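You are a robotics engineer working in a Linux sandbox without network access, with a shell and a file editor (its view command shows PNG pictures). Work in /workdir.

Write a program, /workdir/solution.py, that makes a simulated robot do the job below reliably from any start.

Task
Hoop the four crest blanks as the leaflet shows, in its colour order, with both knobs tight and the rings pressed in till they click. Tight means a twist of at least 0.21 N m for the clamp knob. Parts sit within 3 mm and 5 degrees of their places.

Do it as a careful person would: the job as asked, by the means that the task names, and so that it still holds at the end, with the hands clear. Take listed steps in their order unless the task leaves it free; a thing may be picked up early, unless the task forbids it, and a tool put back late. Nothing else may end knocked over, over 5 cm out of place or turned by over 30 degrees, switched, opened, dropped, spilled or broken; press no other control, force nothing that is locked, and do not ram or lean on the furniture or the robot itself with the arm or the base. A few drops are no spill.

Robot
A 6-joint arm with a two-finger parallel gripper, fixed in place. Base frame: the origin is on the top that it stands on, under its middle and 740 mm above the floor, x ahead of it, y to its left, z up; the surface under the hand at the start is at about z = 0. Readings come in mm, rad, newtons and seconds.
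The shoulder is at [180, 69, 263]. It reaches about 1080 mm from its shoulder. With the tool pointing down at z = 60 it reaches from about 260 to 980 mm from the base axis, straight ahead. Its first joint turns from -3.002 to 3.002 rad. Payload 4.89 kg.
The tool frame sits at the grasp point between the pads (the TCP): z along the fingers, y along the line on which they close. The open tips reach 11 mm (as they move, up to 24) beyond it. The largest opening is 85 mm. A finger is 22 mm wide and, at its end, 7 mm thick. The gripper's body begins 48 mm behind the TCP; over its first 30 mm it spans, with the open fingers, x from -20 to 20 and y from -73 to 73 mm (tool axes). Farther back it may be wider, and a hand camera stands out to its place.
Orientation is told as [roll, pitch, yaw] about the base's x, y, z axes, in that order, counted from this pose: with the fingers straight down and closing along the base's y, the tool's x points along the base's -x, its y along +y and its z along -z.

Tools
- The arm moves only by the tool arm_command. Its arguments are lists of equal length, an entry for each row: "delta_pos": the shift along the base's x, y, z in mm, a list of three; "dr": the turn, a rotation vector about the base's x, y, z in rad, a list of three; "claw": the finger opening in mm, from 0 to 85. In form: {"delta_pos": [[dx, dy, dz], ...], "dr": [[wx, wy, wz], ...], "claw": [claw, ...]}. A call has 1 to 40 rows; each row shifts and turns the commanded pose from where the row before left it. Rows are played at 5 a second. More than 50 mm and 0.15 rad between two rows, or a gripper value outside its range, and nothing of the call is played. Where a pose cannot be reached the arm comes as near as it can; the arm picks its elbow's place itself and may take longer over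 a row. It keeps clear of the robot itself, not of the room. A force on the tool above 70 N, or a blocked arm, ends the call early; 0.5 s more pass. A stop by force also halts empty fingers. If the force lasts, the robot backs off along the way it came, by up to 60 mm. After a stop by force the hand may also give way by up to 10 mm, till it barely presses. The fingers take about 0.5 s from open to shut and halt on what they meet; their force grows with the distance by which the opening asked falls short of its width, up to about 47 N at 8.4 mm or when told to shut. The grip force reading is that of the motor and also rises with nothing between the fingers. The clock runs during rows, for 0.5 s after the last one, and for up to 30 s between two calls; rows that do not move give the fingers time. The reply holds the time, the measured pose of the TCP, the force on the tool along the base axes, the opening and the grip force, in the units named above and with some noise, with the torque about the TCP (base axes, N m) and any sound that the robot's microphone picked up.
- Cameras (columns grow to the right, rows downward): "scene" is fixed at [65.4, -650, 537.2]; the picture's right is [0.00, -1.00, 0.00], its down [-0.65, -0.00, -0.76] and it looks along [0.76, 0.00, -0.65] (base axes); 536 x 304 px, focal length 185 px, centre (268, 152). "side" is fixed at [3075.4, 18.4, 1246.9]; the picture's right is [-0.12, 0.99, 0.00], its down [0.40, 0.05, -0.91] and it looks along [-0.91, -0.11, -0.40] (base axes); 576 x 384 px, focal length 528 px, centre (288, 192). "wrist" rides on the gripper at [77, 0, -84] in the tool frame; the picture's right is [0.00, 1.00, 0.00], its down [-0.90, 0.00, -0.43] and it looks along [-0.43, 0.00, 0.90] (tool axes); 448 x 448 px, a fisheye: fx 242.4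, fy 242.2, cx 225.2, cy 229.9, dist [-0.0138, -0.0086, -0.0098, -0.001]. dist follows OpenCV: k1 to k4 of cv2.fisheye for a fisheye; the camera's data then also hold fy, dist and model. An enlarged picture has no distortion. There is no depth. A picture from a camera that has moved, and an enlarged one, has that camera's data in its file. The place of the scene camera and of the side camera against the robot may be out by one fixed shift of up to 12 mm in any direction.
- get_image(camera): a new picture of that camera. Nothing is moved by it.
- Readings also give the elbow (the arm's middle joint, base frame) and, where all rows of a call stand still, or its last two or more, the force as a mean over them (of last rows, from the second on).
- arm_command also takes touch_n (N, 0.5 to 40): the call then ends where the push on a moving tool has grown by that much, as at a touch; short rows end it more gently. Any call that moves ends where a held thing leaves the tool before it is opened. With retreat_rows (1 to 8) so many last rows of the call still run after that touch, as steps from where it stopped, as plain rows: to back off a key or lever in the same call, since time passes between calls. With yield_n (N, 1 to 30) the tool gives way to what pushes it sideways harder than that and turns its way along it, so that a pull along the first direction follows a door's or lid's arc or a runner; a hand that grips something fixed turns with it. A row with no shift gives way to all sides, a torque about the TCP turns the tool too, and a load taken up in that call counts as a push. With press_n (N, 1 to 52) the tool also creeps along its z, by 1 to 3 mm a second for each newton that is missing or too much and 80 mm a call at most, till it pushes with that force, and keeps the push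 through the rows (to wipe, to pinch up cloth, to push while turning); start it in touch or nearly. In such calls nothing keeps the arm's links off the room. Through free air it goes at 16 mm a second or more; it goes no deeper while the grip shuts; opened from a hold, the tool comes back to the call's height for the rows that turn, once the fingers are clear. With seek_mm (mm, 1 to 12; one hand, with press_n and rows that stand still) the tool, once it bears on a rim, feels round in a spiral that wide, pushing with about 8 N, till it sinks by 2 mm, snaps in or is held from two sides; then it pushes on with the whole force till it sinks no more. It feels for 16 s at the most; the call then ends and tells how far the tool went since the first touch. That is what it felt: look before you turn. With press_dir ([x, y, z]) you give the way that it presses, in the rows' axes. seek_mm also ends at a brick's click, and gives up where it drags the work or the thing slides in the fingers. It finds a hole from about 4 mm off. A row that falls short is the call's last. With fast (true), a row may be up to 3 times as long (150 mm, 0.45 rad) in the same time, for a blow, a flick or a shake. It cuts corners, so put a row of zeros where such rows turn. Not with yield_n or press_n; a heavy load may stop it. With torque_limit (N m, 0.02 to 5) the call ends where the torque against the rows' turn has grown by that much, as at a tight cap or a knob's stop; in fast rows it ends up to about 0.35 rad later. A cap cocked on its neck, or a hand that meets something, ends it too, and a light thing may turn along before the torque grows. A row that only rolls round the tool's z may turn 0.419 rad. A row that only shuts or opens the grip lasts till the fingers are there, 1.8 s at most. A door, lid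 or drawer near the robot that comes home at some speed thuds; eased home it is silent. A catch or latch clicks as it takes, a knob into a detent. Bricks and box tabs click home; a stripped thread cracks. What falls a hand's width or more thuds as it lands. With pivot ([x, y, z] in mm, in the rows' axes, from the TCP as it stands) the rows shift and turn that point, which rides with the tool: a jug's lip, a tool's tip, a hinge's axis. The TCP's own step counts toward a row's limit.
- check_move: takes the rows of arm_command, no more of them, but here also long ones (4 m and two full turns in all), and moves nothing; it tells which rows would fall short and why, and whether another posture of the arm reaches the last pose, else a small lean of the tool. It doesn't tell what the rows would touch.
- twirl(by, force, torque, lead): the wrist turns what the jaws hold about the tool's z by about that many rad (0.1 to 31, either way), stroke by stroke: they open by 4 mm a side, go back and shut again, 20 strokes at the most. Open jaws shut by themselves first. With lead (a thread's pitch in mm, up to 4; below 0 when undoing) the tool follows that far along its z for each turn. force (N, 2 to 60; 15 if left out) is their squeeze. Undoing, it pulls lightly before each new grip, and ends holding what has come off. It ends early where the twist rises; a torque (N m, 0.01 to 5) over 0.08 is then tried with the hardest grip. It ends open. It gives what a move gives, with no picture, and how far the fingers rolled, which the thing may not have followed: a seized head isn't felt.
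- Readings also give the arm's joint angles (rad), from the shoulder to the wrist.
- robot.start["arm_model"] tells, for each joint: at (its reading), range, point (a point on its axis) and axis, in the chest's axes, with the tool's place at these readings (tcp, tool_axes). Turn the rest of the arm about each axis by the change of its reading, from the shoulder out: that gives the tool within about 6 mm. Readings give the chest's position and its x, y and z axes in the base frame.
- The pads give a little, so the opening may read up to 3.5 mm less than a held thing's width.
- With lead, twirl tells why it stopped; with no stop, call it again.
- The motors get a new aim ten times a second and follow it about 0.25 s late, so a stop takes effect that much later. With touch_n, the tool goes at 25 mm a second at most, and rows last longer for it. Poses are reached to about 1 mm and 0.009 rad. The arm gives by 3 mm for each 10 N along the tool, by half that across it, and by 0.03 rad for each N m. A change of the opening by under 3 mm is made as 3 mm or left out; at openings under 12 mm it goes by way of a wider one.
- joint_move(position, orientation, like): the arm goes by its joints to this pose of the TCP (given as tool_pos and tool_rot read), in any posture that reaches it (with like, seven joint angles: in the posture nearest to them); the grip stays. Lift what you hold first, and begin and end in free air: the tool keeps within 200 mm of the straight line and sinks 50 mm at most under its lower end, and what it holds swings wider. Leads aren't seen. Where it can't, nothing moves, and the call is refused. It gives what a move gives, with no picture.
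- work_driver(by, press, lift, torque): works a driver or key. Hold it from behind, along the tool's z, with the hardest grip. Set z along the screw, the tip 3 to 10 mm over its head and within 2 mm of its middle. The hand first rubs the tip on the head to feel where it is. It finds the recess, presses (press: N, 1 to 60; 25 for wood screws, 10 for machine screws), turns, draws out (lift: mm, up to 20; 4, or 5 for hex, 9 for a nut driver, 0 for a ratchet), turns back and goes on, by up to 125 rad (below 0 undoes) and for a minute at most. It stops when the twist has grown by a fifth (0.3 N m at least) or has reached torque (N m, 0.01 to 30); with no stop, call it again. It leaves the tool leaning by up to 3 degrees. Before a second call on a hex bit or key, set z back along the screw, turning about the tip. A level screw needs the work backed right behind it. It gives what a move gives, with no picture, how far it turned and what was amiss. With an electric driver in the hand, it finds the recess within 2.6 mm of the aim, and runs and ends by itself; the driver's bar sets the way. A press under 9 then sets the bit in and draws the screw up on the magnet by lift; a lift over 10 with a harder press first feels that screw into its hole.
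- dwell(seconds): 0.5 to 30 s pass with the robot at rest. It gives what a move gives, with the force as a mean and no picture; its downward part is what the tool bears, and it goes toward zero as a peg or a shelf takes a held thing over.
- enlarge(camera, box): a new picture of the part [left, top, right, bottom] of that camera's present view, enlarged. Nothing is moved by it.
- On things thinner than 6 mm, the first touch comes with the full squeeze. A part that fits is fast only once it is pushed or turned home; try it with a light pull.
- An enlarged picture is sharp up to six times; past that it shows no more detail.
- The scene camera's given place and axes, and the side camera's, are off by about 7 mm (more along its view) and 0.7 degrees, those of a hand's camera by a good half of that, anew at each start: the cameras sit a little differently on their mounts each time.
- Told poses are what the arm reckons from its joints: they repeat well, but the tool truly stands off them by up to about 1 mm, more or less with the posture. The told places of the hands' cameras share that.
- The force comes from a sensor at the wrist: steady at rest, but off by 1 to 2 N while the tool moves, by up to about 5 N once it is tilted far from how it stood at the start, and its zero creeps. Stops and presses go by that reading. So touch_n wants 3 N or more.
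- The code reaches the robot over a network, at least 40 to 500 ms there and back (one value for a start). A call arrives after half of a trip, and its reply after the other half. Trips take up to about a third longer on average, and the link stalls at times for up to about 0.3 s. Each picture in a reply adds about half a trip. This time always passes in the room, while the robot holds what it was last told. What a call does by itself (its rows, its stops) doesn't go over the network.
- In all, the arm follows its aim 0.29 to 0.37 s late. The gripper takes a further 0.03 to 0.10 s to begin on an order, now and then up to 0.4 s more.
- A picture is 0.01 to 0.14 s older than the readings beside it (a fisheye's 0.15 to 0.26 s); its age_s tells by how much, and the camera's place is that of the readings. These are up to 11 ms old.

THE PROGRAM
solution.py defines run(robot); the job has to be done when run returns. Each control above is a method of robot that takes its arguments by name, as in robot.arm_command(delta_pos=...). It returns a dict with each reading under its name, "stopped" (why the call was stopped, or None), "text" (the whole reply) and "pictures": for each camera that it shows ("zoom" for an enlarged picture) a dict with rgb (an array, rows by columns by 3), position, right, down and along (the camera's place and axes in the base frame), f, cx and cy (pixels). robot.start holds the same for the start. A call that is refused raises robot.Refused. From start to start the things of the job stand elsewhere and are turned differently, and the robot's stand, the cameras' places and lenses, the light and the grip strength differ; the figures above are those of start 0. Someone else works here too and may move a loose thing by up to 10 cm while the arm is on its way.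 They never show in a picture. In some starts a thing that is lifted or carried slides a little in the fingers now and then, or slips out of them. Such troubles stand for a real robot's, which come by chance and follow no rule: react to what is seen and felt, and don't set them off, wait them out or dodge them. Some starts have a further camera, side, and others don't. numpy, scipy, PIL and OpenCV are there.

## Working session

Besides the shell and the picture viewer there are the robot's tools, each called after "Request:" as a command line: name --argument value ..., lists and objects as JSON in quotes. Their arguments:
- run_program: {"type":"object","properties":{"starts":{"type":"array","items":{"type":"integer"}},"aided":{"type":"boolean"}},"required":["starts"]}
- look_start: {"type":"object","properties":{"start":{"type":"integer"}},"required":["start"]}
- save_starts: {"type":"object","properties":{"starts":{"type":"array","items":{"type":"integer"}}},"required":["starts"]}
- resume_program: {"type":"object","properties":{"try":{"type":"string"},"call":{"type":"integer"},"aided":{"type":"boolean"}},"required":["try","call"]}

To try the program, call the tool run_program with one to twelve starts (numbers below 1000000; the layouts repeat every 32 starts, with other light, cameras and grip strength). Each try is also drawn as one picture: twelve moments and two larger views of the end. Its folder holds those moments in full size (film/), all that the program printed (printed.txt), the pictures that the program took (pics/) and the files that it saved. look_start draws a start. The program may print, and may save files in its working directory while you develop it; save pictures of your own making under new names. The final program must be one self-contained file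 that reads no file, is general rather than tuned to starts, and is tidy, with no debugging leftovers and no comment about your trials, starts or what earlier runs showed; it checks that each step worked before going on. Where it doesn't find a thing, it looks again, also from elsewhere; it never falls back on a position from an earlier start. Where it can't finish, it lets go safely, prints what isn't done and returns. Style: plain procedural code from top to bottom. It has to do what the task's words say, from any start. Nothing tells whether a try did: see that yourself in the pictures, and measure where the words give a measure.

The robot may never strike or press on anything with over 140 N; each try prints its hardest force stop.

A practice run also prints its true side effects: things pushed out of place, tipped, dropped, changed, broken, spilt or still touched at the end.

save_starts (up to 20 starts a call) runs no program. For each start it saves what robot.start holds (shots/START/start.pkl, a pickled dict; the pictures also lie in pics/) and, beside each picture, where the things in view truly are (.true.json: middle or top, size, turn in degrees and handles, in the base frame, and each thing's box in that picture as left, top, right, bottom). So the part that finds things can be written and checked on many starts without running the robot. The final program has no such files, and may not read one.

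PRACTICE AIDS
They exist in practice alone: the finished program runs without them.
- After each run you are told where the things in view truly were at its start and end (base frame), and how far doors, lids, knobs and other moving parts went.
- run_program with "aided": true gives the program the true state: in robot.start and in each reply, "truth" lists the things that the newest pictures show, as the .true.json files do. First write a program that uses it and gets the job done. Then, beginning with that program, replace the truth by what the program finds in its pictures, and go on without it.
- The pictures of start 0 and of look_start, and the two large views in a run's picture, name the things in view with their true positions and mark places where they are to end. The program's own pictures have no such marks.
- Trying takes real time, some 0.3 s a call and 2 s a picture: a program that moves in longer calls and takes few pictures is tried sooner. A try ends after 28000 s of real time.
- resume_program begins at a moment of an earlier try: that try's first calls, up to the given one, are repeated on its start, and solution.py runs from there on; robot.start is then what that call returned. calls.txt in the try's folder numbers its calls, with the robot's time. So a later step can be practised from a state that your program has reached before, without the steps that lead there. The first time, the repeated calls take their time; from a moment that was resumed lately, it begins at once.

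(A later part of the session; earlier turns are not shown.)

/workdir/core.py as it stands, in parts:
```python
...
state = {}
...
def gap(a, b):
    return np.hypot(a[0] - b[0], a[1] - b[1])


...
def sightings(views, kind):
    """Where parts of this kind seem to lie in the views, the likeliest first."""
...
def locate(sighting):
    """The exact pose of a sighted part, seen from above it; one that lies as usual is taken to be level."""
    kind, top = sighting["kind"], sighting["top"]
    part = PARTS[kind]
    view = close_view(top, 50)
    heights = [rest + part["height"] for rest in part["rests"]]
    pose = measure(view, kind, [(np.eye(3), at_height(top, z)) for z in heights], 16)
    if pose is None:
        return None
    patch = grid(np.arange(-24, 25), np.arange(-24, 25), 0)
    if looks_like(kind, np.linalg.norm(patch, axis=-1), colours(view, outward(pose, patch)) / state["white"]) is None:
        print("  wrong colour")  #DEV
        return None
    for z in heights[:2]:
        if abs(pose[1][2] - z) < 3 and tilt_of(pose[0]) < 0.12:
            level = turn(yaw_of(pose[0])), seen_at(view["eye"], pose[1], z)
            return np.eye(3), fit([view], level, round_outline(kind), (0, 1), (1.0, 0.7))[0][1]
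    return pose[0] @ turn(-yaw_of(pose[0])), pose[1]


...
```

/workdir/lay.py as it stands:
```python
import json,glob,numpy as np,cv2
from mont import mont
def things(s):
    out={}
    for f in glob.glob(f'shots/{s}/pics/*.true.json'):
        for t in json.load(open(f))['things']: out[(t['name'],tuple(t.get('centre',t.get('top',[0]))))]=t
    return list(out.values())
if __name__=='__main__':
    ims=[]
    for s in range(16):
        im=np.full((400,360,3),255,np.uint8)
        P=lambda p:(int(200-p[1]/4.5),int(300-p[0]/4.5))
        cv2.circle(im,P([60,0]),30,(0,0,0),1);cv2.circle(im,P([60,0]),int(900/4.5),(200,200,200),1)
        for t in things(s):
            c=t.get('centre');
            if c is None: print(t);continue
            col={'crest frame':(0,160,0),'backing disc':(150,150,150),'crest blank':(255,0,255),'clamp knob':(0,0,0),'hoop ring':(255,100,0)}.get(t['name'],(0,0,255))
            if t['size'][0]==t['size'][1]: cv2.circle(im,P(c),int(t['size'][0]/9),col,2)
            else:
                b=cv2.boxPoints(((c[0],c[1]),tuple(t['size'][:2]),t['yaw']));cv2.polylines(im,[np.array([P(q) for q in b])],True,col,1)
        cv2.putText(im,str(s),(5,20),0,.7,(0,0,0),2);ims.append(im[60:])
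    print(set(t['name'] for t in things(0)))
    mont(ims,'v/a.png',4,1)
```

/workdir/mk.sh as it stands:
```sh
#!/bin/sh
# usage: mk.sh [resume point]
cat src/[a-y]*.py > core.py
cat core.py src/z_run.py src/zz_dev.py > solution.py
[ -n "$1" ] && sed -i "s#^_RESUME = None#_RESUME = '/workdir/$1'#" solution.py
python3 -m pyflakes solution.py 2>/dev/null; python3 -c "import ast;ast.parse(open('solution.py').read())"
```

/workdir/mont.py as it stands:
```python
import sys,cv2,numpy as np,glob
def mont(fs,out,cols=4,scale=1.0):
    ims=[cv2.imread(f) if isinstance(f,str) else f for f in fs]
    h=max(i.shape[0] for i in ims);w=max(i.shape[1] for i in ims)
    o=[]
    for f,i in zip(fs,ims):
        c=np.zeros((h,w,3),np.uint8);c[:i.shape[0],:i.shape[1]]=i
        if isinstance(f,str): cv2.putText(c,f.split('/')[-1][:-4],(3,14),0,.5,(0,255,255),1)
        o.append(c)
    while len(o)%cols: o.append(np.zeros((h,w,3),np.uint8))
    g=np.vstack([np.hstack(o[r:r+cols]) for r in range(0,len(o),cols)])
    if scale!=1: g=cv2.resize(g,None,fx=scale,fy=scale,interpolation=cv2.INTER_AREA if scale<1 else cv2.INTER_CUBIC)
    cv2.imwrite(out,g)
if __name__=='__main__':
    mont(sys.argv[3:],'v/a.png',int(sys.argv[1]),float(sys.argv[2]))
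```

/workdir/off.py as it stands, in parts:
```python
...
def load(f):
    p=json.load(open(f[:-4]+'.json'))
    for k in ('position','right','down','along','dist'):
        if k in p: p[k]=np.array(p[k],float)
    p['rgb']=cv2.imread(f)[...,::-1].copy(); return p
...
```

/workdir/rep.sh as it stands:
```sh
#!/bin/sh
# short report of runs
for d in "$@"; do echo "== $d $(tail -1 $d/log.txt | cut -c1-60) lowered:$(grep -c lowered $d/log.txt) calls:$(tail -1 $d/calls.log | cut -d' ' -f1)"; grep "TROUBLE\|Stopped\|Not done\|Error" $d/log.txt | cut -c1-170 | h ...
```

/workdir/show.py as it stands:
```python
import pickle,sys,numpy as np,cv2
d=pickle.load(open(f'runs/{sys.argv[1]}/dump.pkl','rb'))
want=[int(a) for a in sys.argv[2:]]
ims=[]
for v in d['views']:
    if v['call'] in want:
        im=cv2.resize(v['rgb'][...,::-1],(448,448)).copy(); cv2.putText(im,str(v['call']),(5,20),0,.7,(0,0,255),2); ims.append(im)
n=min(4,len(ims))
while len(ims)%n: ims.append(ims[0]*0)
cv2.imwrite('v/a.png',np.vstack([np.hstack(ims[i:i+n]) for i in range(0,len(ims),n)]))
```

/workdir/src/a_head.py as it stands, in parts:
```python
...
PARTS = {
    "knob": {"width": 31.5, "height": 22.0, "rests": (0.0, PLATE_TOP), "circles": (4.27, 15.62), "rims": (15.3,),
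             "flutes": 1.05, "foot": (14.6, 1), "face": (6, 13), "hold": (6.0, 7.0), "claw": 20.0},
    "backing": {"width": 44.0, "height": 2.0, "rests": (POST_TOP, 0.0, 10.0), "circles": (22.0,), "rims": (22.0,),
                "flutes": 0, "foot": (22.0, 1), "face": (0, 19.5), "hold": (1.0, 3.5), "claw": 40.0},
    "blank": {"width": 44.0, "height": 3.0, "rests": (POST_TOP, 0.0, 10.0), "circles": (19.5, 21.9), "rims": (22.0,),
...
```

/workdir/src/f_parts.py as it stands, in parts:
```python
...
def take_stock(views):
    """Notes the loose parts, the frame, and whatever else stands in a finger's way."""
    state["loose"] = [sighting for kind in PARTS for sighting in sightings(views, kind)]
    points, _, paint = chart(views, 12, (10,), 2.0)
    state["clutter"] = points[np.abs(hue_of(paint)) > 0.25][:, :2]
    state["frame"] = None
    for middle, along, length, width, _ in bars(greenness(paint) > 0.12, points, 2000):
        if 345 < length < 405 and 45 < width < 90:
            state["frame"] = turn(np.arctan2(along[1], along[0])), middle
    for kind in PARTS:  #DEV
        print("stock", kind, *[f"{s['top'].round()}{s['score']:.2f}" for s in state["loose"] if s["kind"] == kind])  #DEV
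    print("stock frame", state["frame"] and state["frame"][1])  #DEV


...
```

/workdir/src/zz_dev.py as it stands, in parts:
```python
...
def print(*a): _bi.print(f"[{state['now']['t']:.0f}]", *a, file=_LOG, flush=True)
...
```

```bash
cd /workdir; sed -i 's/if abs(pose\[1\]\[2\] - z) < 3 and tilt_of/if abs(pose[1][2] - z) < 4.5 and tilt_of/' src/h_grip.py; ./mk.sh; cat > t14.py <<'E'
import pickle,sys,numpy as np
from core import *
np.set_printoptions(suppress=True,precision=2,linewidth=250)
for run in sys.argv[2:]:
    d=pickle.load(open(f'runs/{run}/dump.pkl','rb')); state.update(d['state'])
    w=[v for v in d['views'] if v.get('dist') is not None and v['call']>10]
    for i in range(0,min(len(w),15),5):
        for kind in sys.argv[1].split(','):
            print(run,w[i]['call'],kind,*[f"{s['top'].round()}{s['score']:.2f}" for s in sightings(w[i:i+5],kind)])
E
python3 t14.py backing 019_start2 019_start9 019_start4 019_start3 018_start11
```

```text
019_start2 19 backing [264. -62.  21.]0.90 [ 321. -111.   21.]0.89 [ 376. -161.   21.]0.87 [ 433. -211.   21.]0.87 [663.  12.  12.]0.69 [737. 167.   2.]0.68 [554.  -5.  12.]0.67 [ 513. -167.   21.]0.44 [775. 218.  21.]0.43
019_start2 61 backing [264. -62.  21.]0.91 [ 321. -111.   21.]0.90 [ 376. -161.   21.]0.89 [ 433. -211.   21.]0.87 [559.  -1.  12.]0.72 [734. 169.  12.]0.72 [662.  11.  21.]0.69 [ 558. -111.   21.]0.48 [779. 227.  21.]0.40
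019_start2 159 backing [264. -62.  21.]0.86 [ 320. -112.   21.]0.86 [ 376. -161.   21.]0.86 [ 433. -211.   21.]0.84 [553.  -8.  12.]0.72 [ 214. -204.    2.]0.71 [662.  11.  12.]0.66 [733. 165.  21.]0.66
019_start9 18 backing [872. 227.  21.]0.93 [860. 375.  21.]0.93 [852. 450.  21.]0.91 [865. 302.  21.]0.91
019_start9 63 backing [866. 300.  21.]0.93 [872. 227.  21.]0.93 [860. 375.  21.]0.93 [852. 450.  21.]0.91
019_start9 173 backing [859. 378.  21.]0.93 [853. 450.  21.]0.93 [872. 227.  21.]0.92 [866. 302.  21.]0.92
019_start4 18 backing [ 216. -876.   21.]0.91 [ 289. -888.   21.]0.89 [ 363. -900.   21.]0.88 [ 438. -913.   21.]0.86 [ 304. -788.   12.]0.70 [ 476. -389.    2.]0.68 [ 454. -683.   12.]0.68 [ 399. -583.    2.]0.62 [ 494. -511.   21.]0.40
019_start4 201 backing [ 363. -900.   21.]0.90 [ 438. -913.   21.]0.89 [ 325. -652.   21.]0.84 [ 326. -584.   21.]0.83 [ 307. -786.   21.]0.74 [ 397. -577.   12.]0.72 [ 476. -391.    2.]0.67 [ 460. -689.    2.]0.63
019_start4 235 backing [ 363. -900.   21.]0.88 [ 438. -913.   21.]0.88 [ 325. -652.   21.]0.86 [ 326. -584.   21.]0.86 [ 453. -685.   12.]0.73 [ 307. -788.   21.]0.73 [ 476. -388.    2.]0.71 [ 401. -580.    2.]0.63
019_start3 18 backing [ 235. -158.   21.]0.89 [ 235. -233.   21.]0.88 [ 235. -308.   21.]0.88 [ 235. -383.   21.]0.85 [ 329. -345.    2.]0.70 [ 773. -418.   12.]0.69 [ 680. -443.    2.]0.66 [ 580. -435.   12.]0.64 [ 463. -351.   21.]0.40
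019_start3 220 backing [ 235. -157.   21.]0.88 [ 514. -273.   21.]0.82 [ 448. -275.   21.]0.80 [ 584. -275.   21.]0.80 [ 337. -342.   21.]0.73 [ 294. -392.   21.]0.42
019_start3 249 backing [ 237. -158.   21.]0.84 [ 515. -275.   21.]0.83 [ 448. -275.   21.]0.79 [ 584. -275.   21.]0.79 [ 775. -421.    2.]0.71 [ 333. -341.   12.]0.71 [ 682. -443.    2.]0.68 [ 579. -437.    2.]0.67
018_start11 18 backing [ 197. -201.   21.]0.89 [ 193. -276.   21.]0.82 [ 187. -351.   21.]0.82 [ 183. -426.   21.]0.81 [ 485. -366.   12.]0.71 [ 282. -351.    2.]0.68 [ 403. -394.   12.]0.67 [ 688. -394.    2.]0.59 [ 567. -339.   12.]0.40
018_start11 367 backing [ 288. -350.   21.]0.73 [ 685. -390.   12.]0.66
018_start11 410 backing [ 285. -349.   21.]0.71
```

```bash
cd /workdir; grep -h "settled\|tilted\|lowered\|height\|pressed\|STEP\|in hand" runs/019_start3/log.txt | sed -n '45,200p' | cut -c1-150
```

```text
[905]   in hand: moved [ 1.27  1.04 -0.55] axis [ 0.02 -0.03 -0.  ] TRUTH crest blank [1.39 0.75 0.41] tilt 2
[907]   settled: off [0.13 0.25]
[909]   tilted: off [0.11 0.27]
[912]   lowered: off [-0.29  0.17] underside 20.51
[922]   height 21.87900211696917
[924] STEP blank 2 328
[942]   in hand: moved [ 1.48  1.12 -0.95] axis [ 0.01 -0.02 -0.  ] TRUTH crest blank [ 1.25  1.   -0.2 ] tilt 1
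[944]   settled: off [0.04 0.4 ]
[946]   tilted: off [-0.02  0.35]
[950]   lowered: off [0.28 0.15] underside 21.21
[959]   height 21.87900211696917
[961] STEP blank 3 349
[980]   in hand: moved [1.64 0.15 0.29] axis [ 0.02  0.   -0.  ] TRUTH crest blank [ 1.53 -0.31  0.62] tilt 0
[982]   settled: off [-0.4  -0.72]
[984]   tilted: off [ 0.06 -0.26]
[987]   lowered: off [ 0.36 -0.26] underside 20.51
[999]   height 21.679002116969173
[1000] STEP blank 4 371
[1018]   in hand: moved [ 1.28  0.83 -0.68] axis [ 0.02 -0.02 -0.  ] TRUTH crest blank [1.48 0.52 0.31] tilt 1
[1020]   settled: off [-0.29 -0.19]
[1022]   tilted: off [-0.18 -0.08]
[1026]   lowered: off [ 0.02 -0.18] underside 20.3
[1035]   height 21.679002116969173
[1037] STEP ring 1 392
[1054]   in hand: moved [ 0.9   0.65 -0.7 ] axis [0. 0. 0.] TRUTH hoop ring [ 1.1  -0.05  0.2 ] tilt 0
[1056]   settled: off [-0.39 -0.02]
[1058]   tilted: off [-0.14 -0.02]
[1060]   lowered: off [0.  0.1] underside 23.16
[1064] STEP pressing ring 1 407
[1070]   height 38.67147418356175
[1071]   pressed 38.57147418356175 [0.0, 1.1, 5.4] None
[1073]   pressed 38.371474183561745 [-0.5, 0.4, 10.4] None
[1074]   pressed 38.17147418356175 [-0.3, 2.9, 15.9] None
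[1076]   pressed 37.17147418356175 [-3.5, 3.7, 19.2] snap
[1079] STEP ring 2 416
[1094]   in hand: moved [ 1.34  1.03 -0.66] axis [0. 0. 0.] TRUTH hoop ring [ 0.83  0.11 -0.1 ] tilt 0
[1096]   settled: off [0.39 0.07]
[1097]   tilted: off [0.03 0.4 ]
[1100]   lowered: off [ 0.23 -0.  ] underside 23.64
[1104] STEP pressing ring 2 431
[1109]   height 38.57147418356175
[1111]   pressed 38.57147418356175 [-0.4, 1.0, 5.5] None
[1112]   pressed 38.27147418356174 [-1.1, 1.7, 10.2] None
[1114]   pressed 38.17147418356175 [-2.4, 1.1, 15.1] None
[1116]   pressed 38.07147418356175 [-1.5, 1.8, 19.7] None
[1117]   pressed 37.17147418356175 [-4.7, 2.2, 23.4] snap
[1120] STEP ring 3 441
[1135]   in hand: moved [ 2.09  0.78 -1.32] axis [ 0. -0.  0.] TRUTH hoop ring [ 1.43 -0.03 -0.19] tilt 0
[1137]   settled: off [0.26 0.23]
[1138]   tilted: off [ 0.07 -0.05]
[1141]   lowered: off [-0.03 -0.05] underside 23.22
[1144] STEP pressing ring 3 456
[1150]   height 38.371474183561745
[1152]   pressed 38.27147418356174 [0.0, 0.7, 4.7] None
[1153]   pressed 38.17147418356175 [-1.8, 2.1, 9.9] None
[1155]   pressed 38.07147418356175 [-3.2, 3.0, 15.1] None
[1157]   pressed 37.17147418356175 [-4.0, 1.8, 17.4] snap
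[1161] STEP ring 4 465
[1176]   in hand: moved [ 1.61  0.54 -1.05] axis [ 0. -0.  0.] TRUTH hoop ring [ 1.21  0.17 -0.39] tilt 0
[1177]   settled: off [ 0.11 -0.06]
[1179]   tilted: off [ 0.11 -0.06]
[1182]   lowered: off [-0.19 -0.4 ] underside 23.27
[1185] STEP pressing ring 4 480
[1191]   height 38.17147418356175
[1193]   pressed 38.07147418356175 [-0.1, 1.8, 4.8] None
[1194]   pressed 37.971474183561746 [0.4, 2.4, 9.0] None
[1196]   pressed 37.971474183561746 [-2.2, 1.8, 13.7] None
[1197]   pressed 37.871474183561745 [-1.5, 2.0, 17.8] None
[1199]   pressed 37.77147418356174 [-3.2, 4.4, 22.8] None
[1201]   pressed 37.27147418356174 [-5.0, 3.1, 26.1] snap
```

```bash
cd /workdir; python3 - <<'E'
p='src/f_parts.py'; s=open(p).read()
s=s.replace('''    state["loose"] = [sighting for kind in PARTS for sighting in sightings(views, kind)]
''','''    found = [sighting for kind in PARTS for sighting in sightings(views, kind)]
    outdone = [any(other["score"] > sighting["score"] and gap(other["top"], sighting["top"]) < 15 for other in found)
               for sighting in found]
    state["loose"] = [dict(sighting, score=sighting["score"] - 0.25 * beaten) for sighting, beaten in zip(found, outdone)]
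''')
open(p,'w').write(s)
E
./mk.sh; python3 - <<'E'
import pickle,cv2,numpy as np
d=pickle.load(open('/workdir/runs/019_start3/dump.pkl','rb'))
print([v['call'] for v in d['views'] if v.get('dist') is None][-40:], [v['call'] for v in d['views'] if v.get('dist') is None][:16])
E
```

```text
[62, 63, 67, 75, 100, 107, 131, 133, 135, 137, 141, 149, 163, 171, 184, 191, 204, 212, 233, 241, 261, 269, 289, 297, 311, 319, 332, 340, 353, 361, 375, 383, 395, 402, 419, 426, 444, 451, 468, 475] [4, 5, 7, 8, 10, 12, 14, 16, 28, 29, 30, 32, 33, 34, 36, 37]
```

```bash
cd /workdir; python3 show.py 019_start3 28 29 30 311 319 375 383 402
```

```text
(no output)
```

View /workdir/v/a.png

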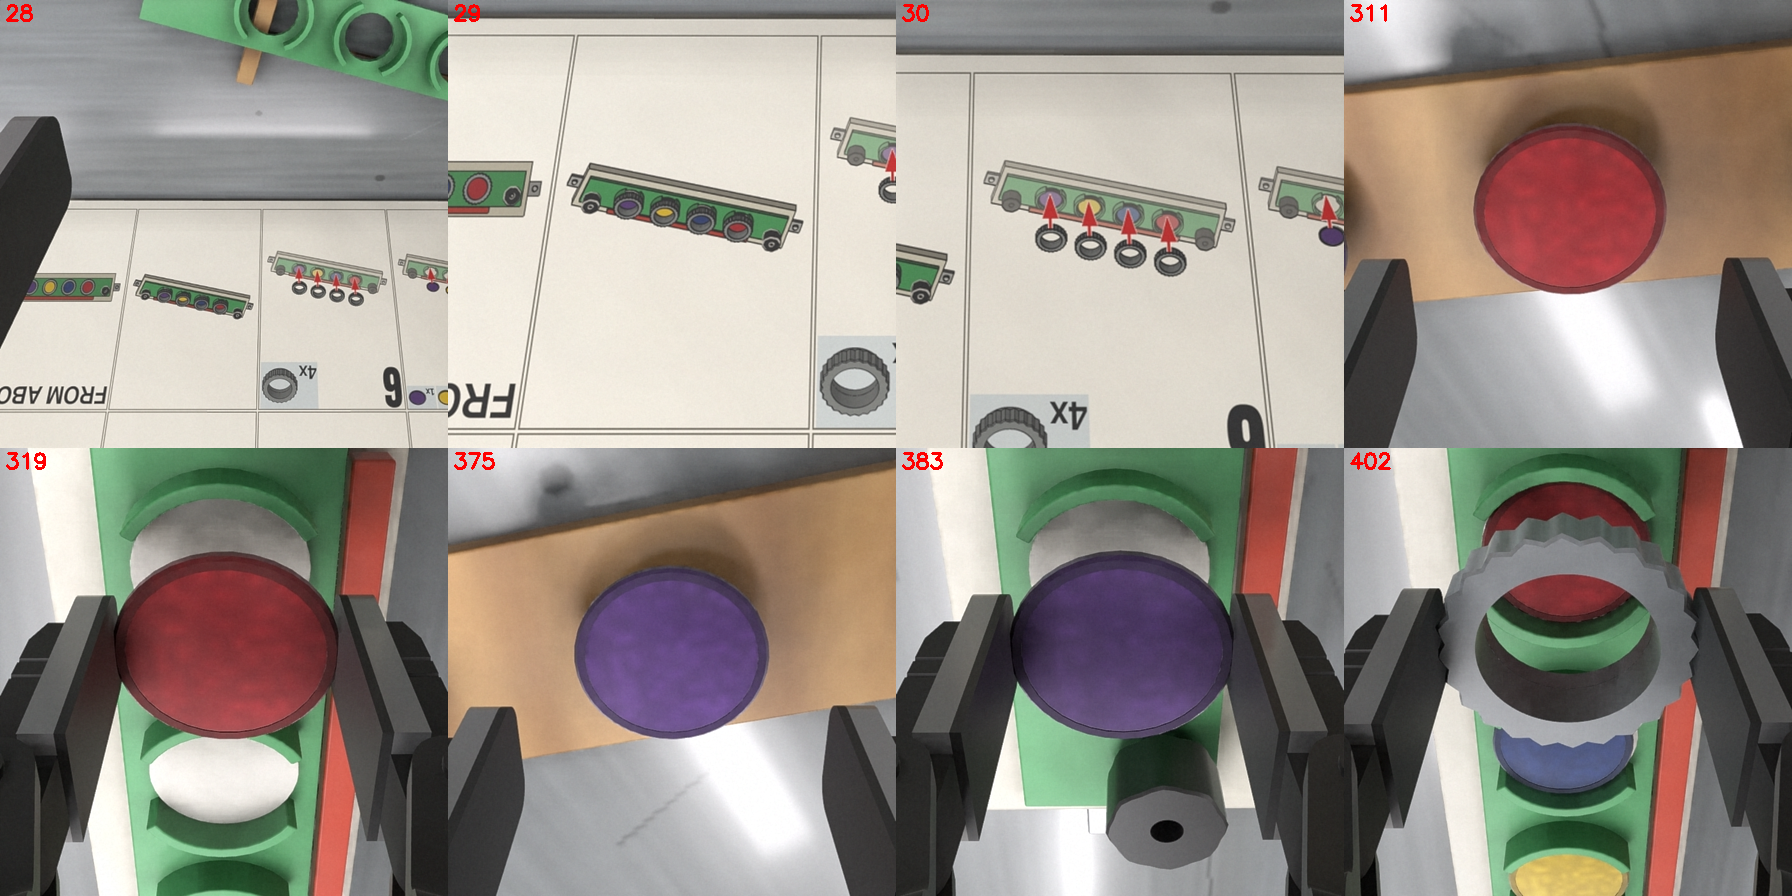

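Request:
run_program --starts '[32,33,37,38,39,41]' --aided true

```text
start 32: the program ran to its end; ended at 1133 s after 475 calls; force stops 0; side effects: none; picture: runs/020_start32/film.png
truly, at the start (base frame, mm): crest frame middle [533.0, -75.0, 20.0], turned 163.0 degrees; backing disc middle [189.0, -390.0, 20.0], turned -13.0 degrees; crest blank middle [817.0, -149.0, 21.0], turned -7.0 degrees; backing disc middle [206.0, -317.0, 20.0], turned -13.0 degrees; crest blank middle [798.0, -298.0, 21.0], turned -7.0 degrees; backing disc middle [223.0, -244.0, 20.0], turned -13.0 degrees; crest blank middle [826.0, -74.0, 21.0], turned -7.0 degrees; backing disc middle [240.0, -171.0, 20.0], turned -13.0 degrees; crest blank middle [807.0, -223.0, 21.0], turned -7.0 degrees; clamp knob middle [486.0, -364.0, 11.0], turned -105.0 degrees; clamp knob middle [918.0, -327.0, 11.0], turned -78.0 degrees; hoop ring middle [402.0, -326.0, 7.0], turned -15.0 degrees; hoop ring middle [564.0, -327.0, 7.0], turned 20.0 degrees; hoop ring middle [816.0, -397.0, 7.0], turned -83.0 degrees; hoop ring middle [685.0, -305.0, 7.0], turned 127.0 degrees; backing board middle [214.0, -281.0, 10.0], turned -13.0 degrees
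truly, at the end (base frame, mm): crest frame middle [551.0, -225.0, 20.0], turned 0.0 degrees; backing disc middle [653.0, -226.0, 18.0], turned 78.0 degrees; crest blank middle [449.0, -224.0, 21.0], turned -11.0 degrees; crest blank middle [516.0, -224.0, 21.0], turned 24.0 degrees; crest blank middle [585.0, -224.0, 21.0], turned 8.0 degrees; crest blank middle [653.0, -226.0, 21.0], turned 19.0 degrees; clamp knob middle [382.0, -213.0, 28.0], turned -72.0 degrees; clamp knob middle [718.0, -213.0, 28.0], turned -59.0 degrees; hoop ring middle [449.0, -224.0, 30.0], turned 45.0 degrees; hoop ring middle [517.0, -224.0, 30.0], turned 66.0 degrees; hoop ring middle [653.0, -225.0, 30.0], turned -46.0 degrees; hoop ring middle [585.0, -225.0, 30.0], turned -161.0 degrees; blank board middle [812.0, -186.0, 10.0], turned -7.0 degrees; frame rest middle [524.0, -100.0, 6.0], turned -17.0 degrees; hooping leaflet middle [485.0, 125.0, 133.0], turned 1.0 degrees

start 33: the program ran to its end; ended at 1049 s after 408 calls; force stops 0; side effects: none; picture: runs/020_start33/film.png
truly, at the start (base frame, mm): crest frame middle [165.0, -602.0, 20.0], turned -99.0 degrees; backing disc middle [389.0, -851.0, 20.0], turned 94.0 degrees; crest blank middle [197.0, -283.0, 21.0], turned 96.0 degrees; backing disc middle [314.0, -856.0, 20.0], turned 94.0 degrees; crest blank middle [346.0, -268.0, 21.0], turned 96.0 degrees; backing disc middle [239.0, -860.0, 20.0], turned 94.0 degrees; crest blank middle [123.0, -291.0, 21.0], turned 96.0 degrees; backing disc middle [164.0, -865.0, 20.0], turned 94.0 degrees; crest blank middle [272.0, -276.0, 21.0], turned 96.0 degrees; clamp knob middle [402.0, -586.0, 11.0], turned -127.0 degrees; clamp knob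 middle [380.0, -138.0, 11.0], turned 57.0 degrees; hoop ring middle [408.0, -747.0, 7.0], turned 145.0 degrees; hoop ring middle [491.0, -606.0, 7.0], turned -26.0 degrees; hoop ring middle [491.0, -412.0, 7.0], turned 15.0 degrees; hoop ring middle [405.0, -437.0, 7.0], turned -97.0 degrees; frame rest middle [169.0, -561.0, 6.0], turned 95.0 degrees
truly, at the end (base frame, mm): crest frame middle [325.0, -550.0, 20.0], turned 90.0 degrees; backing disc middle [324.0, -584.0, 18.0], turned 81.0 degrees; crest blank middle [325.0, -652.0, 21.0], turned 95.0 degrees; backing disc middle [325.0, -652.0, 18.0], turned 85.0 degrees; crest blank middle [325.0, -584.0, 21.0], turned 69.0 degrees; backing disc middle [326.0, -516.0, 18.0], turned 91.0 degrees; crest blank middle [325.0, -516.0, 21.0], turned 111.0 degrees; backing disc middle [324.0, -448.0, 18.0], turned 95.0 degrees; crest blank middle [326.0, -448.0, 21.0], turned 81.0 degrees; clamp knob middle [313.0, -718.0, 28.0], turned -162.0 degrees; clamp knob middle [313.0, -382.0, 28.0], turned 59.0 degrees; hoop ring middle [324.0, -652.0, 30.0], turned 112.0 degrees; hoop ring middle [325.0, -584.0, 30.0], turned -52.0 degrees; hoop ring middle [325.0, -448.0, 30.0], turned -17.0 degrees; hoop ring middle [325.0, -516.0, 30.0], turned -164.0 degrees; blank board middle [234.0, -279.0, 10.0], turned 96.0 degrees

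start 37: the program ran to its end; ended at 944 s after 395 calls; force stops 0; side effects: none; picture: runs/020_start37/film.png
truly, at the start (base frame, mm): crest frame middle [234.0, 578.0, 20.0], turned -136.0 degrees; backing disc middle [313.0, 888.0, 20.0], turned -140.0 degrees; crest blank middle [-62.0, 420.0, 21.0], turned -106.0 degrees; backing disc middle [361.0, 830.0, 20.0], turned -140.0 degrees; crest blank middle [-206.0, 461.0, 21.0], turned -106.0 degrees; backing disc middle [409.0, 772.0, 20.0], turned -140.0 degrees; crest blank middle [11.0, 400.0, 21.0], turned -106.0 degrees; backing disc middle [457.0, 715.0, 20.0], turned -140.0 degrees; crest blank middle [-134.0, 440.0, 21.0], turned -106.0 degrees; clamp knob middle [424.0, 876.0, 11.0], turned -66.0 degrees; clamp knob middle [77.0, 671.0, 11.0], turned -72.0 degrees; hoop ring middle [162.0, 755.0, 7.0], turned -96.0 degrees; hoop ring middle [89.0, 814.0, 7.0], turned -49.0 degrees; hoop ring middle [37.0, 735.0, 7.0], turned 161.0 degrees; hoop ring middle [-33.0, 609.0, 7.0], turned -140.0 degrees; hooping leaflet middle [335.0, 394.0, 133.0], turned -130.0 degrees
truly, at the end (base frame, mm): crest frame middle [159.0, 619.0, 20.0], turned -135.0 degrees; crest blank middle [231.0, 692.0, 21.0], turned -148.0 degrees; crest blank middle [183.0, 644.0, 21.0], turned -166.0 degrees; crest blank middle [135.0, 596.0, 21.0], turned -138.0 degrees; backing disc middle [86.0, 548.0, 18.0], turned -147.0 degrees; crest blank middle [86.0, 547.0, 21.0], turned -158.0 degrees; clamp knob middle [286.0, 729.0, 28.0], turned -40.0 degrees; clamp knob middle [49.0, 491.0, 28.0], turned -54.0 degrees; hoop ring middle [231.0, 692.0, 30.0], turned -123.0 degrees; hoop ring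 middle [87.0, 547.0, 30.0], turned -80.0 degrees; hoop ring middle [183.0, 644.0, 30.0], turned 124.0 degrees; hoop ring middle [135.0, 595.0, 30.0], turned 179.0 degrees; frame rest middle [231.0, 541.0, 6.0], turned -135.0 degrees; blank board middle [-98.0, 430.0, 10.0], turned -106.0 degrees; hooping leaflet middle [348.0, 387.0, 133.0], turned -132.0 degrees; backing board middle [385.0, 801.0, 10.0], turned -140.0 degrees

start 38: the program ran to its end; ended at 909 s after 403 calls; force stops 0; side effects: none; picture: runs/020_start38/film.png
truly, at the start (base frame, mm): crest frame middle [242.0, 453.0, 18.0], turned 48.0 degrees; backing disc middle [357.0, 854.0, 20.0], turned -158.0 degrees; crest blank middle [-67.0, 398.0, 21.0], turned -128.0 degrees; backing disc middle [385.0, 785.0, 20.0], turned -158.0 degrees; crest blank middle [-185.0, 491.0, 21.0], turned -128.0 degrees; backing disc middle [414.0, 715.0, 20.0], turned -158.0 degrees; crest blank middle [-8.0, 352.0, 21.0], turned -128.0 degrees; backing disc middle [442.0, 646.0, 20.0], turned -158.0 degrees; crest blank middle [-126.0, 445.0, 21.0], turned -128.0 degrees; clamp knob middle [20.0, 587.0, 11.0], turned 82.0 degrees; clamp knob middle [-93.0, 538.0, 11.0], turned 88.0 degrees; hoop ring middle [183.0, 748.0, 7.0], turned -149.0 degrees; hoop ring middle [80.0, 648.0, 7.0], turned 167.0 degrees; hoop ring middle [-59.0, 682.0, 7.0], turned 47.0 degrees; hoop ring middle [143.0, 852.0, 7.0], turned -45.0 degrees; frame rest middle [222.0, 494.0, 6.0], turned -127.0 degrees
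truly, at the end (base frame, mm): crest frame middle [158.0, 619.0, 20.0], turned -135.0 degrees; backing disc middle [87.0, 546.0, 18.0], turned -176.0 degrees; crest blank middle [230.0, 691.0, 21.0], turned -173.0 degrees; backing disc middle [231.0, 691.0, 18.0], turned -172.0 degrees; crest blank middle [182.0, 643.0, 21.0], turned 174.0 degrees; backing disc middle [183.0, 643.0, 18.0], turned -166.0 degrees; crest blank middle [134.0, 595.0, 21.0], turned -163.0 degrees; backing disc middle [134.0, 595.0, 18.0], turned -162.0 degrees; crest blank middle [86.0, 547.0, 21.0], turned 179.0 degrees; clamp knob middle [286.0, 729.0, 28.0], turned 71.0 degrees; clamp knob middle [49.0, 491.0, 28.0], turned 90.0 degrees; hoop ring middle [231.0, 691.0, 30.0], turned 133.0 degrees; hoop ring middle [182.0, 643.0, 30.0], turned 127.0 degrees; hoop ring middle [134.0, 595.0, 30.0], turned -32.0 degrees; hoop ring middle [86.0, 547.0, 30.0], turned -76.0 degrees; frame rest middle [222.0, 494.0, 6.0], turned -127.0 degrees

start 39: the program ran to its end; ended at 909 s after 394 calls; force stops 0; side effects: none; picture: runs/020_start39/film.png
truly, at the start (base frame, mm): crest frame middle [563.0, -170.0, 20.0], turned 174.0 degrees; backing disc middle [166.0, -404.0, 20.0], turned -19.0 degrees; crest blank middle [800.0, -258.0, 21.0], turned 0.0 degrees; backing disc middle [190.0, -333.0, 20.0], turned -19.0 degrees; crest blank middle [800.0, -408.0, 21.0], turned 0.0 degrees; backing disc middle [214.0, -262.0, 20.0], turned -19.0 degrees; crest blank middle [800.0, -183.0, 21.0], turned 0.0 degrees; backing disc middle [238.0, -191.0, 20.0], turned -19.0 degrees; crest blank middle [800.0, -333.0, 21.0], turned 0.0 degrees; clamp knob middle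 [323.0, -373.0, 11.0], turned 105.0 degrees; clamp knob middle [918.0, -211.0, 11.0], turned -76.0 degrees; hoop ring middle [434.0, -346.0, 7.0], turned -97.0 degrees; hoop ring middle [545.0, -446.0, 7.0], turned 118.0 degrees; hoop ring middle [556.0, -350.0, 7.0], turned -178.0 degrees; hoop ring middle [694.0, -346.0, 7.0], turned 173.0 degrees; backing board middle [202.0, -297.0, 10.0], turned -19.0 degrees
truly, at the end (base frame, mm): crest frame middle [500.0, -275.0, 20.0], turned 0.0 degrees; backing disc middle [602.0, -276.0, 18.0], turned 78.0 degrees; crest blank middle [399.0, -275.0, 21.0], turned 28.0 degrees; crest blank middle [467.0, -275.0, 21.0], turned 38.0 degrees; crest blank middle [534.0, -276.0, 21.0], turned 24.0 degrees; crest blank middle [603.0, -275.0, 21.0], turned 33.0 degrees; clamp knob middle [332.0, -263.0, 28.0], turned 136.0 degrees; clamp knob middle [668.0, -263.0, 28.0], turned -59.0 degrees; hoop ring middle [398.0, -274.0, 30.0], turned -12.0 degrees; hoop ring middle [534.0, -275.0, 30.0], turned 172.0 degrees; hoop ring middle [466.0, -275.0, 30.0], turned -104.0 degrees; hoop ring middle [602.0, -275.0, 30.0], turned -148.0 degrees; frame rest middle [526.0, -154.0, 6.0], turned 2.0 degrees; blank board middle [800.0, -295.0, 10.0], turned 0.0 degrees; hooping leaflet middle [478.0, 1.0, 133.0], turned -1.0 degrees; backing board middle [202.0, -297.0, 10.0], turned -19.0 degrees

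start 41: the program ran to its end; ended at 927 s after 408 calls; force stops 0; side effects: none; picture: runs/020_start41/film.png
truly, at the start (base frame, mm): crest frame middle [620.0, 227.0, 20.0], turned 20.0 degrees; backing disc middle [853.0, 449.0, 20.0], turned -175.0 degrees; crest blank middle [211.0, 303.0, 21.0], turned -173.0 degrees; backing disc middle [860.0, 374.0, 20.0], turned -175.0 degrees; crest blank middle [192.0, 452.0, 21.0], turned -173.0 degrees; backing disc middle [866.0, 299.0, 20.0], turned -175.0 degrees; crest blank middle [220.0, 228.0, 21.0], turned -173.0 degrees; backing disc middle [873.0, 225.0, 20.0], turned -175.0 degrees; crest blank middle [201.0, 377.0, 21.0], turned -173.0 degrees; clamp knob middle [666.0, 420.0, 11.0], turned -19.0 degrees; clamp knob middle [401.0, 479.0, 11.0], turned 35.0 degrees; hoop ring middle [514.0, 423.0, 7.0], turned 140.0 degrees; hoop ring middle [308.0, 456.0, 7.0], turned -43.0 degrees; hoop ring middle [625.0, 156.0, 7.0], turned 103.0 degrees; hoop ring middle [392.0, 407.0, 7.0], turned -2.0 degrees; hooping leaflet middle [662.0, -21.0, 133.0], turned 177.0 degrees
truly, at the end (base frame, mm): crest frame middle [550.0, 325.0, 20.0], turned 180.0 degrees; crest blank middle [652.0, 324.0, 21.0], turned 150.0 degrees; crest blank middle [584.0, 325.0, 21.0], turned 130.0 degrees; crest blank middle [516.0, 326.0, 21.0], turned 153.0 degrees; crest blank middle [448.0, 326.0, 21.0], turned 137.0 degrees; clamp knob middle [718.0, 313.0, 28.0], turned -4.0 degrees; clamp knob middle [382.0, 313.0, 28.0], turned 35.0 degrees; hoop ring middle [652.0, 325.0, 30.0], turned 109.0 degrees; hoop ring middle [448.0, 325.0, 30.0], turned -104.0 degrees; hoop ring middle [584.0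, 325.0, 30.0], turned 144.0 degrees; hoop ring middle [516.0, 325.0, 30.0], turned -64.0 degrees; frame rest middle [658.0, 242.0, 6.0], turned -176.0 degrees; blank board middle [206.0, 340.0, 10.0], turned -173.0 degrees; hooping leaflet middle [662.0, -21.0, 133.0], turned 177.0 degrees
```

```bash
cd /workdir; ./rep.sh runs/020_*; cat > t15.py <<'E'
import pickle,sys,numpy as np
for run in sys.argv[1:]:
    d=pickle.load(open(f'runs/{run}/dump.pkl','rb'))
    last={}
    for v in [dict(call=0,truth=d['truth0'])]+d['views']:
        for t in v['truth'] or []:
            if t['name'] in('hooping leaflet','frame rest','blank board','backing board') and 'centre' in t:
                k=(tuple(t['centre']),t['yaw']) if t['name']!='frame rest' else None
                if last.get(t['name'],(k,))[0]!=k: print(run,t['name'],last[t['name']],'->',k,v['call'])
                last[t['name']]=(k,v['call'])
E
python3 t15.py 020_start32 020_start33 020_start37 020_start38 020_start39 020_start41 019_start2 019_start3 019_start4 019_start9 018_start11
```

```text
== runs/020_start32 [1132] END lowered:22 calls:475
[756] TROUBLE lay_disc ('blank', 0) the hand did not get to [ 452. -225.   45.]
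== runs/020_start33 [1049] END lowered:16 calls:408
== runs/020_start37 [944] END lowered:16 calls:395
202 618.3 arm_c {'touch_n': 4} [0.0, 0.0, -20.0] 54.0 > [456.4, 714.1, 38.1] [0.0, -0.005, 0.897] F [0.0, 0.4, 0.9] Tz 0.02 w 54.3 0.0 the forearm leant on something, up to 4 N
== runs/020_start38 [909] END lowered:15 calls:403
[761] TROUBLE set_ring (1,) no ring where one was seen
36 71.6 arm_c  [4.6, -4.5, -62.9] 40.0 > [245.5, 449.1, 62.0] [-0.017, 0.241, -0.745] F [0.97, 0.48, 0.71] Tz 0.04 w 40.0 0.0 the forearm leant on something, up to 17 N
== runs/020_start39 [908] END lowered:16 calls:394
== runs/020_start41 [927] END lowered:15 calls:408
[855] TROUBLE set_ring (3,) stopped in row 4: the held thing left the tool; the commanded pose is now the measured one
019_start2 blank board (((775.0, 354.0, 10.0), 46.0), 432) -> ((775.0, 355.0, 10.0), 46.0) 452
```

View /workdir/runs/020_start37/film.png

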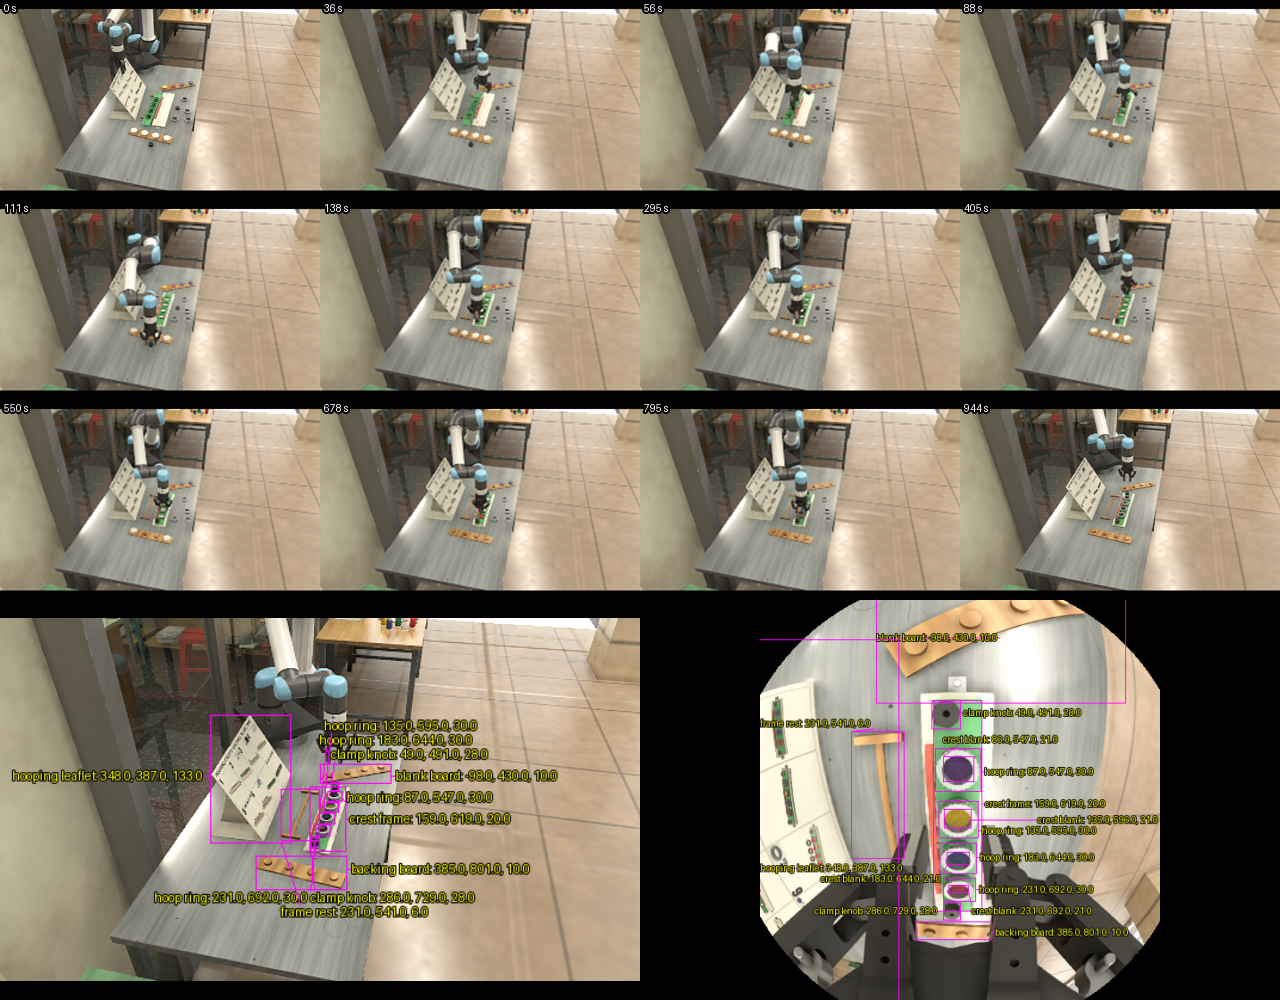

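```bash
cd /workdir; grep -H "leant" runs/0[12]*/calls.log | cut -c1-250; python3 - <<'E'
import pickle,numpy as np
np.set_printoptions(suppress=True,precision=3,linewidth=200)
s=pickle.load(open('shots/0/start.pkl','rb'))
for k,v in s['arm_model'].items(): print(k,v)
E
awk '$1>=30 && $1<=44' runs/020_start38/calls.log | cut -c1-200; cat runs/020_start38/calls.txt | sed -n 34,38p | cut -c1-300
```

```text
runs/016_start11/calls.log:167 581.8 arm_c  [-340.0, 0.1, 0.0] 85.0 > [342.2, -229.5, 257.1] [0.01, 0.007, -1.562] F [-4.7, 0.64, -0.22] Tz -0.02 w 85.1 0.1 the upper arm leant on something, up to 101 N hardest press of base, trunk or arm so far: 97 
runs/016_start11/calls.log:231 736.4 arm_c  [-340.0, 0.1, 0.0] 85.0 > [342.0, -229.0, 255.0] [0.007, -0.002, -1.562] F [-2.84, 1.25, -0.21] Tz 0.0 w 85.1 0.0 the upper arm leant on something, up to 117 N hardest press of base, trunk or arm so far: 11
runs/020_start37/calls.log:202 618.3 arm_c {'touch_n': 4} [0.0, 0.0, -20.0] 54.0 > [456.4, 714.1, 38.1] [0.0, -0.005, 0.897] F [0.0, 0.4, 0.9] Tz 0.02 w 54.3 0.0 the forearm leant on something, up to 4 N
runs/020_start38/calls.log:36 71.6 arm_c  [4.6, -4.5, -62.9] 40.0 > [245.5, 449.1, 62.0] [-0.017, 0.241, -0.745] F [0.97, 0.48, 0.71] Tz 0.04 w 40.0 0.0 the forearm leant on something, up to 17 N
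runs/020_start38/calls.log:37 74.1 arm_c {'touch_n': 5} [0.0, 0.0, -22.0] 40.0 > [245.8, 449.0, 40.1] [-0.017, 0.241, -0.745] F [1.1, 0.1, 1.1] Tz 0.03 w 40.0 0.0 the forearm leant on something, up to 5 N
at [-1.04632, 0.21642, 0.0, 1.6146, 1.83312, 1.57184, -1.04406]
range [[-2.96706, 2.96706], [-1.65806, 1.95477], [0.0, 0.0], [0.03491, 2.86234], [-1.15192, 4.76475], [-2.96706, 2.96706], [-3.05433, 3.05433]]
point [[60.0, 0.0, 0.0], [179.4, 69.1, 0.0], [179.4, 69.1, 0.0], [111.8, -75.5, 415.1], [301.5, -403.3, 314.2], [411.4, -339.7, 314.2], [461.5, -426.5, 214.4]]
axis [[0.0, 0.0, 1.0], [0.8656, 0.5008, 0.0], [0.0, 0.0, 0.0], [0.8656, 0.5008, 0.0], [-0.8656, -0.5008, 0.0], [-0.5008, 0.8656, -0.002], [0.0002, -0.0022, -1.0]]
slides [False, False, False, False, False, False, False]
tcp [461.5, -426.8, 72.4]
tool_axes [[-1.0, 0.0023, -0.0002], [0.0023, 1.0, -0.0022], [0.0002, -0.0022, -1.0]]
30 enlarge {'camera': 'wrist', 'box': [126, 223, 287, 384]} 
31 enlarge {'camera': 'wrist', 'box': [211, 293, 285, 367]} 
32 68.0 arm_c  [57.8, 1.3, -135.0] 40.0 > [159.7, 535.2, 125.2] [0.002, 0.002, -0.735] F [0.39, 0.42, -0.06] Tz 0.01 w 40.0 0.0 
33 69.7 arm_c  [81.5, -81.3, 0.0] 40.0 > [241.1, 453.2, 124.8] [0.0, 0.002, -0.735] F [0.3, -0.29, 0.34] Tz 0.01 w 40.0 0.0 
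34 enlarge {'camera': 'wrist', 'box': [235, 111, 444, 320]} 
35 enlarge {'camera': 'wrist', 'box': [8, 111, 217, 321]} 
36 71.6 arm_c  [4.6, -4.5, -62.9] 40.0 > [245.5, 449.1, 62.0] [-0.017, 0.241, -0.745] F [0.97, 0.48, 0.71] Tz 0.04 w 40.0 0.0 the forearm leant on something, up to 17 N
37 74.1 arm_c {'touch_n': 5} [0.0, 0.0, -22.0] 40.0 > [245.8, 449.0, 40.1] [-0.017, 0.241, -0.745] F [1.1, 0.1, 1.1] Tz 0.03 w 40.0 0.0 the forearm leant on something, up to 5 N
38 75.7 arm_c  [0.0, 0.0, 0.0] 15.0 > [246.0, 449.0, 40.2] [-0.017, 0.241, -0.745] F [1.04, -0.18, 1.44] Tz -0.02 w 28.1 39.2 
39 77.0 arm_c  [0.0, 0.0, 28.3] 15.0 > [245.6, 449.0, 69.0] [-0.016, 0.241, -0.745] F [0.69, -0.18, -0.61] Tz 0.01 w 28.1 38.8 
40 79.3 arm_c  [-115.7, 197.6, 0.0] 15.0 > [130.5, 646.4, 68.5] [-0.003, 0.0, -0.738] F [0.04, 0.35, -1.05] Tz 0.01 w 28.1 39.2 
41 85.0 arm_c  [0.0, 0.0, 0.0] 15.0 > [130.3, 646.6, 68.8] [0.004, 0.003, 2.353] F [0.23, 0.04, -0.79] Tz 0.01 w 28.1 38.1 
42 86.3 arm_c  [28.8, -27.8, 0.0] 15.0 > [159.0, 618.8, 68.7] [0.005, -0.002, 2.352] F [0.29, -0.01, -1.06] Tz 0.01 w 28.1 38.3 
43 enlarge {'camera': 'wrist', 'box': [0, 166, 200, 366]} 
44 enlarge {'camera': 'wrist', 'box': [248, 166, 447, 365]} 
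34 69.8 s enlarge
35 70.0 s enlarge
36 71.6 s arm_command
37 74.1 s arm_command
38 75.7 s arm_command
```

```bash
cd /workdir; python3 - <<'E'
import numpy as np
from lay import things
from core import *
for s in range(16):
    T=things(s)
    L=[t for t in T if t['name']=='hooping leaflet']
    P=[t for t in T if 'plate' in t['name']]
    print(s,[(t['centre'],t['yaw'],t['size']) for t in L],[(t['name'],t['centre'],t['yaw']) for t in P])
E
python3 lay.py
```

```text
0 [] []
1 [([-37.0, -642.0, 133.0], 90.0, [420.0, 193.0, 265.0])] []
2 [] []
3 [] []
4 [] []
5 [] []
6 [] []
7 [([478.0, -2.0, 133.0], 0.0, [420.0, 193.0, 265.0])] []
8 [] []
9 [] []
10 [] []
11 [] []
12 [] []
13 [] []
14 [] []
15 [([478.0, 131.0, 133.0], -1.0, [420.0, 193.0, 265.0])] []
{'crest frame', 'backing board', 'clamp knob', 'hoop ring', 'backing disc', 'crest blank'}
```

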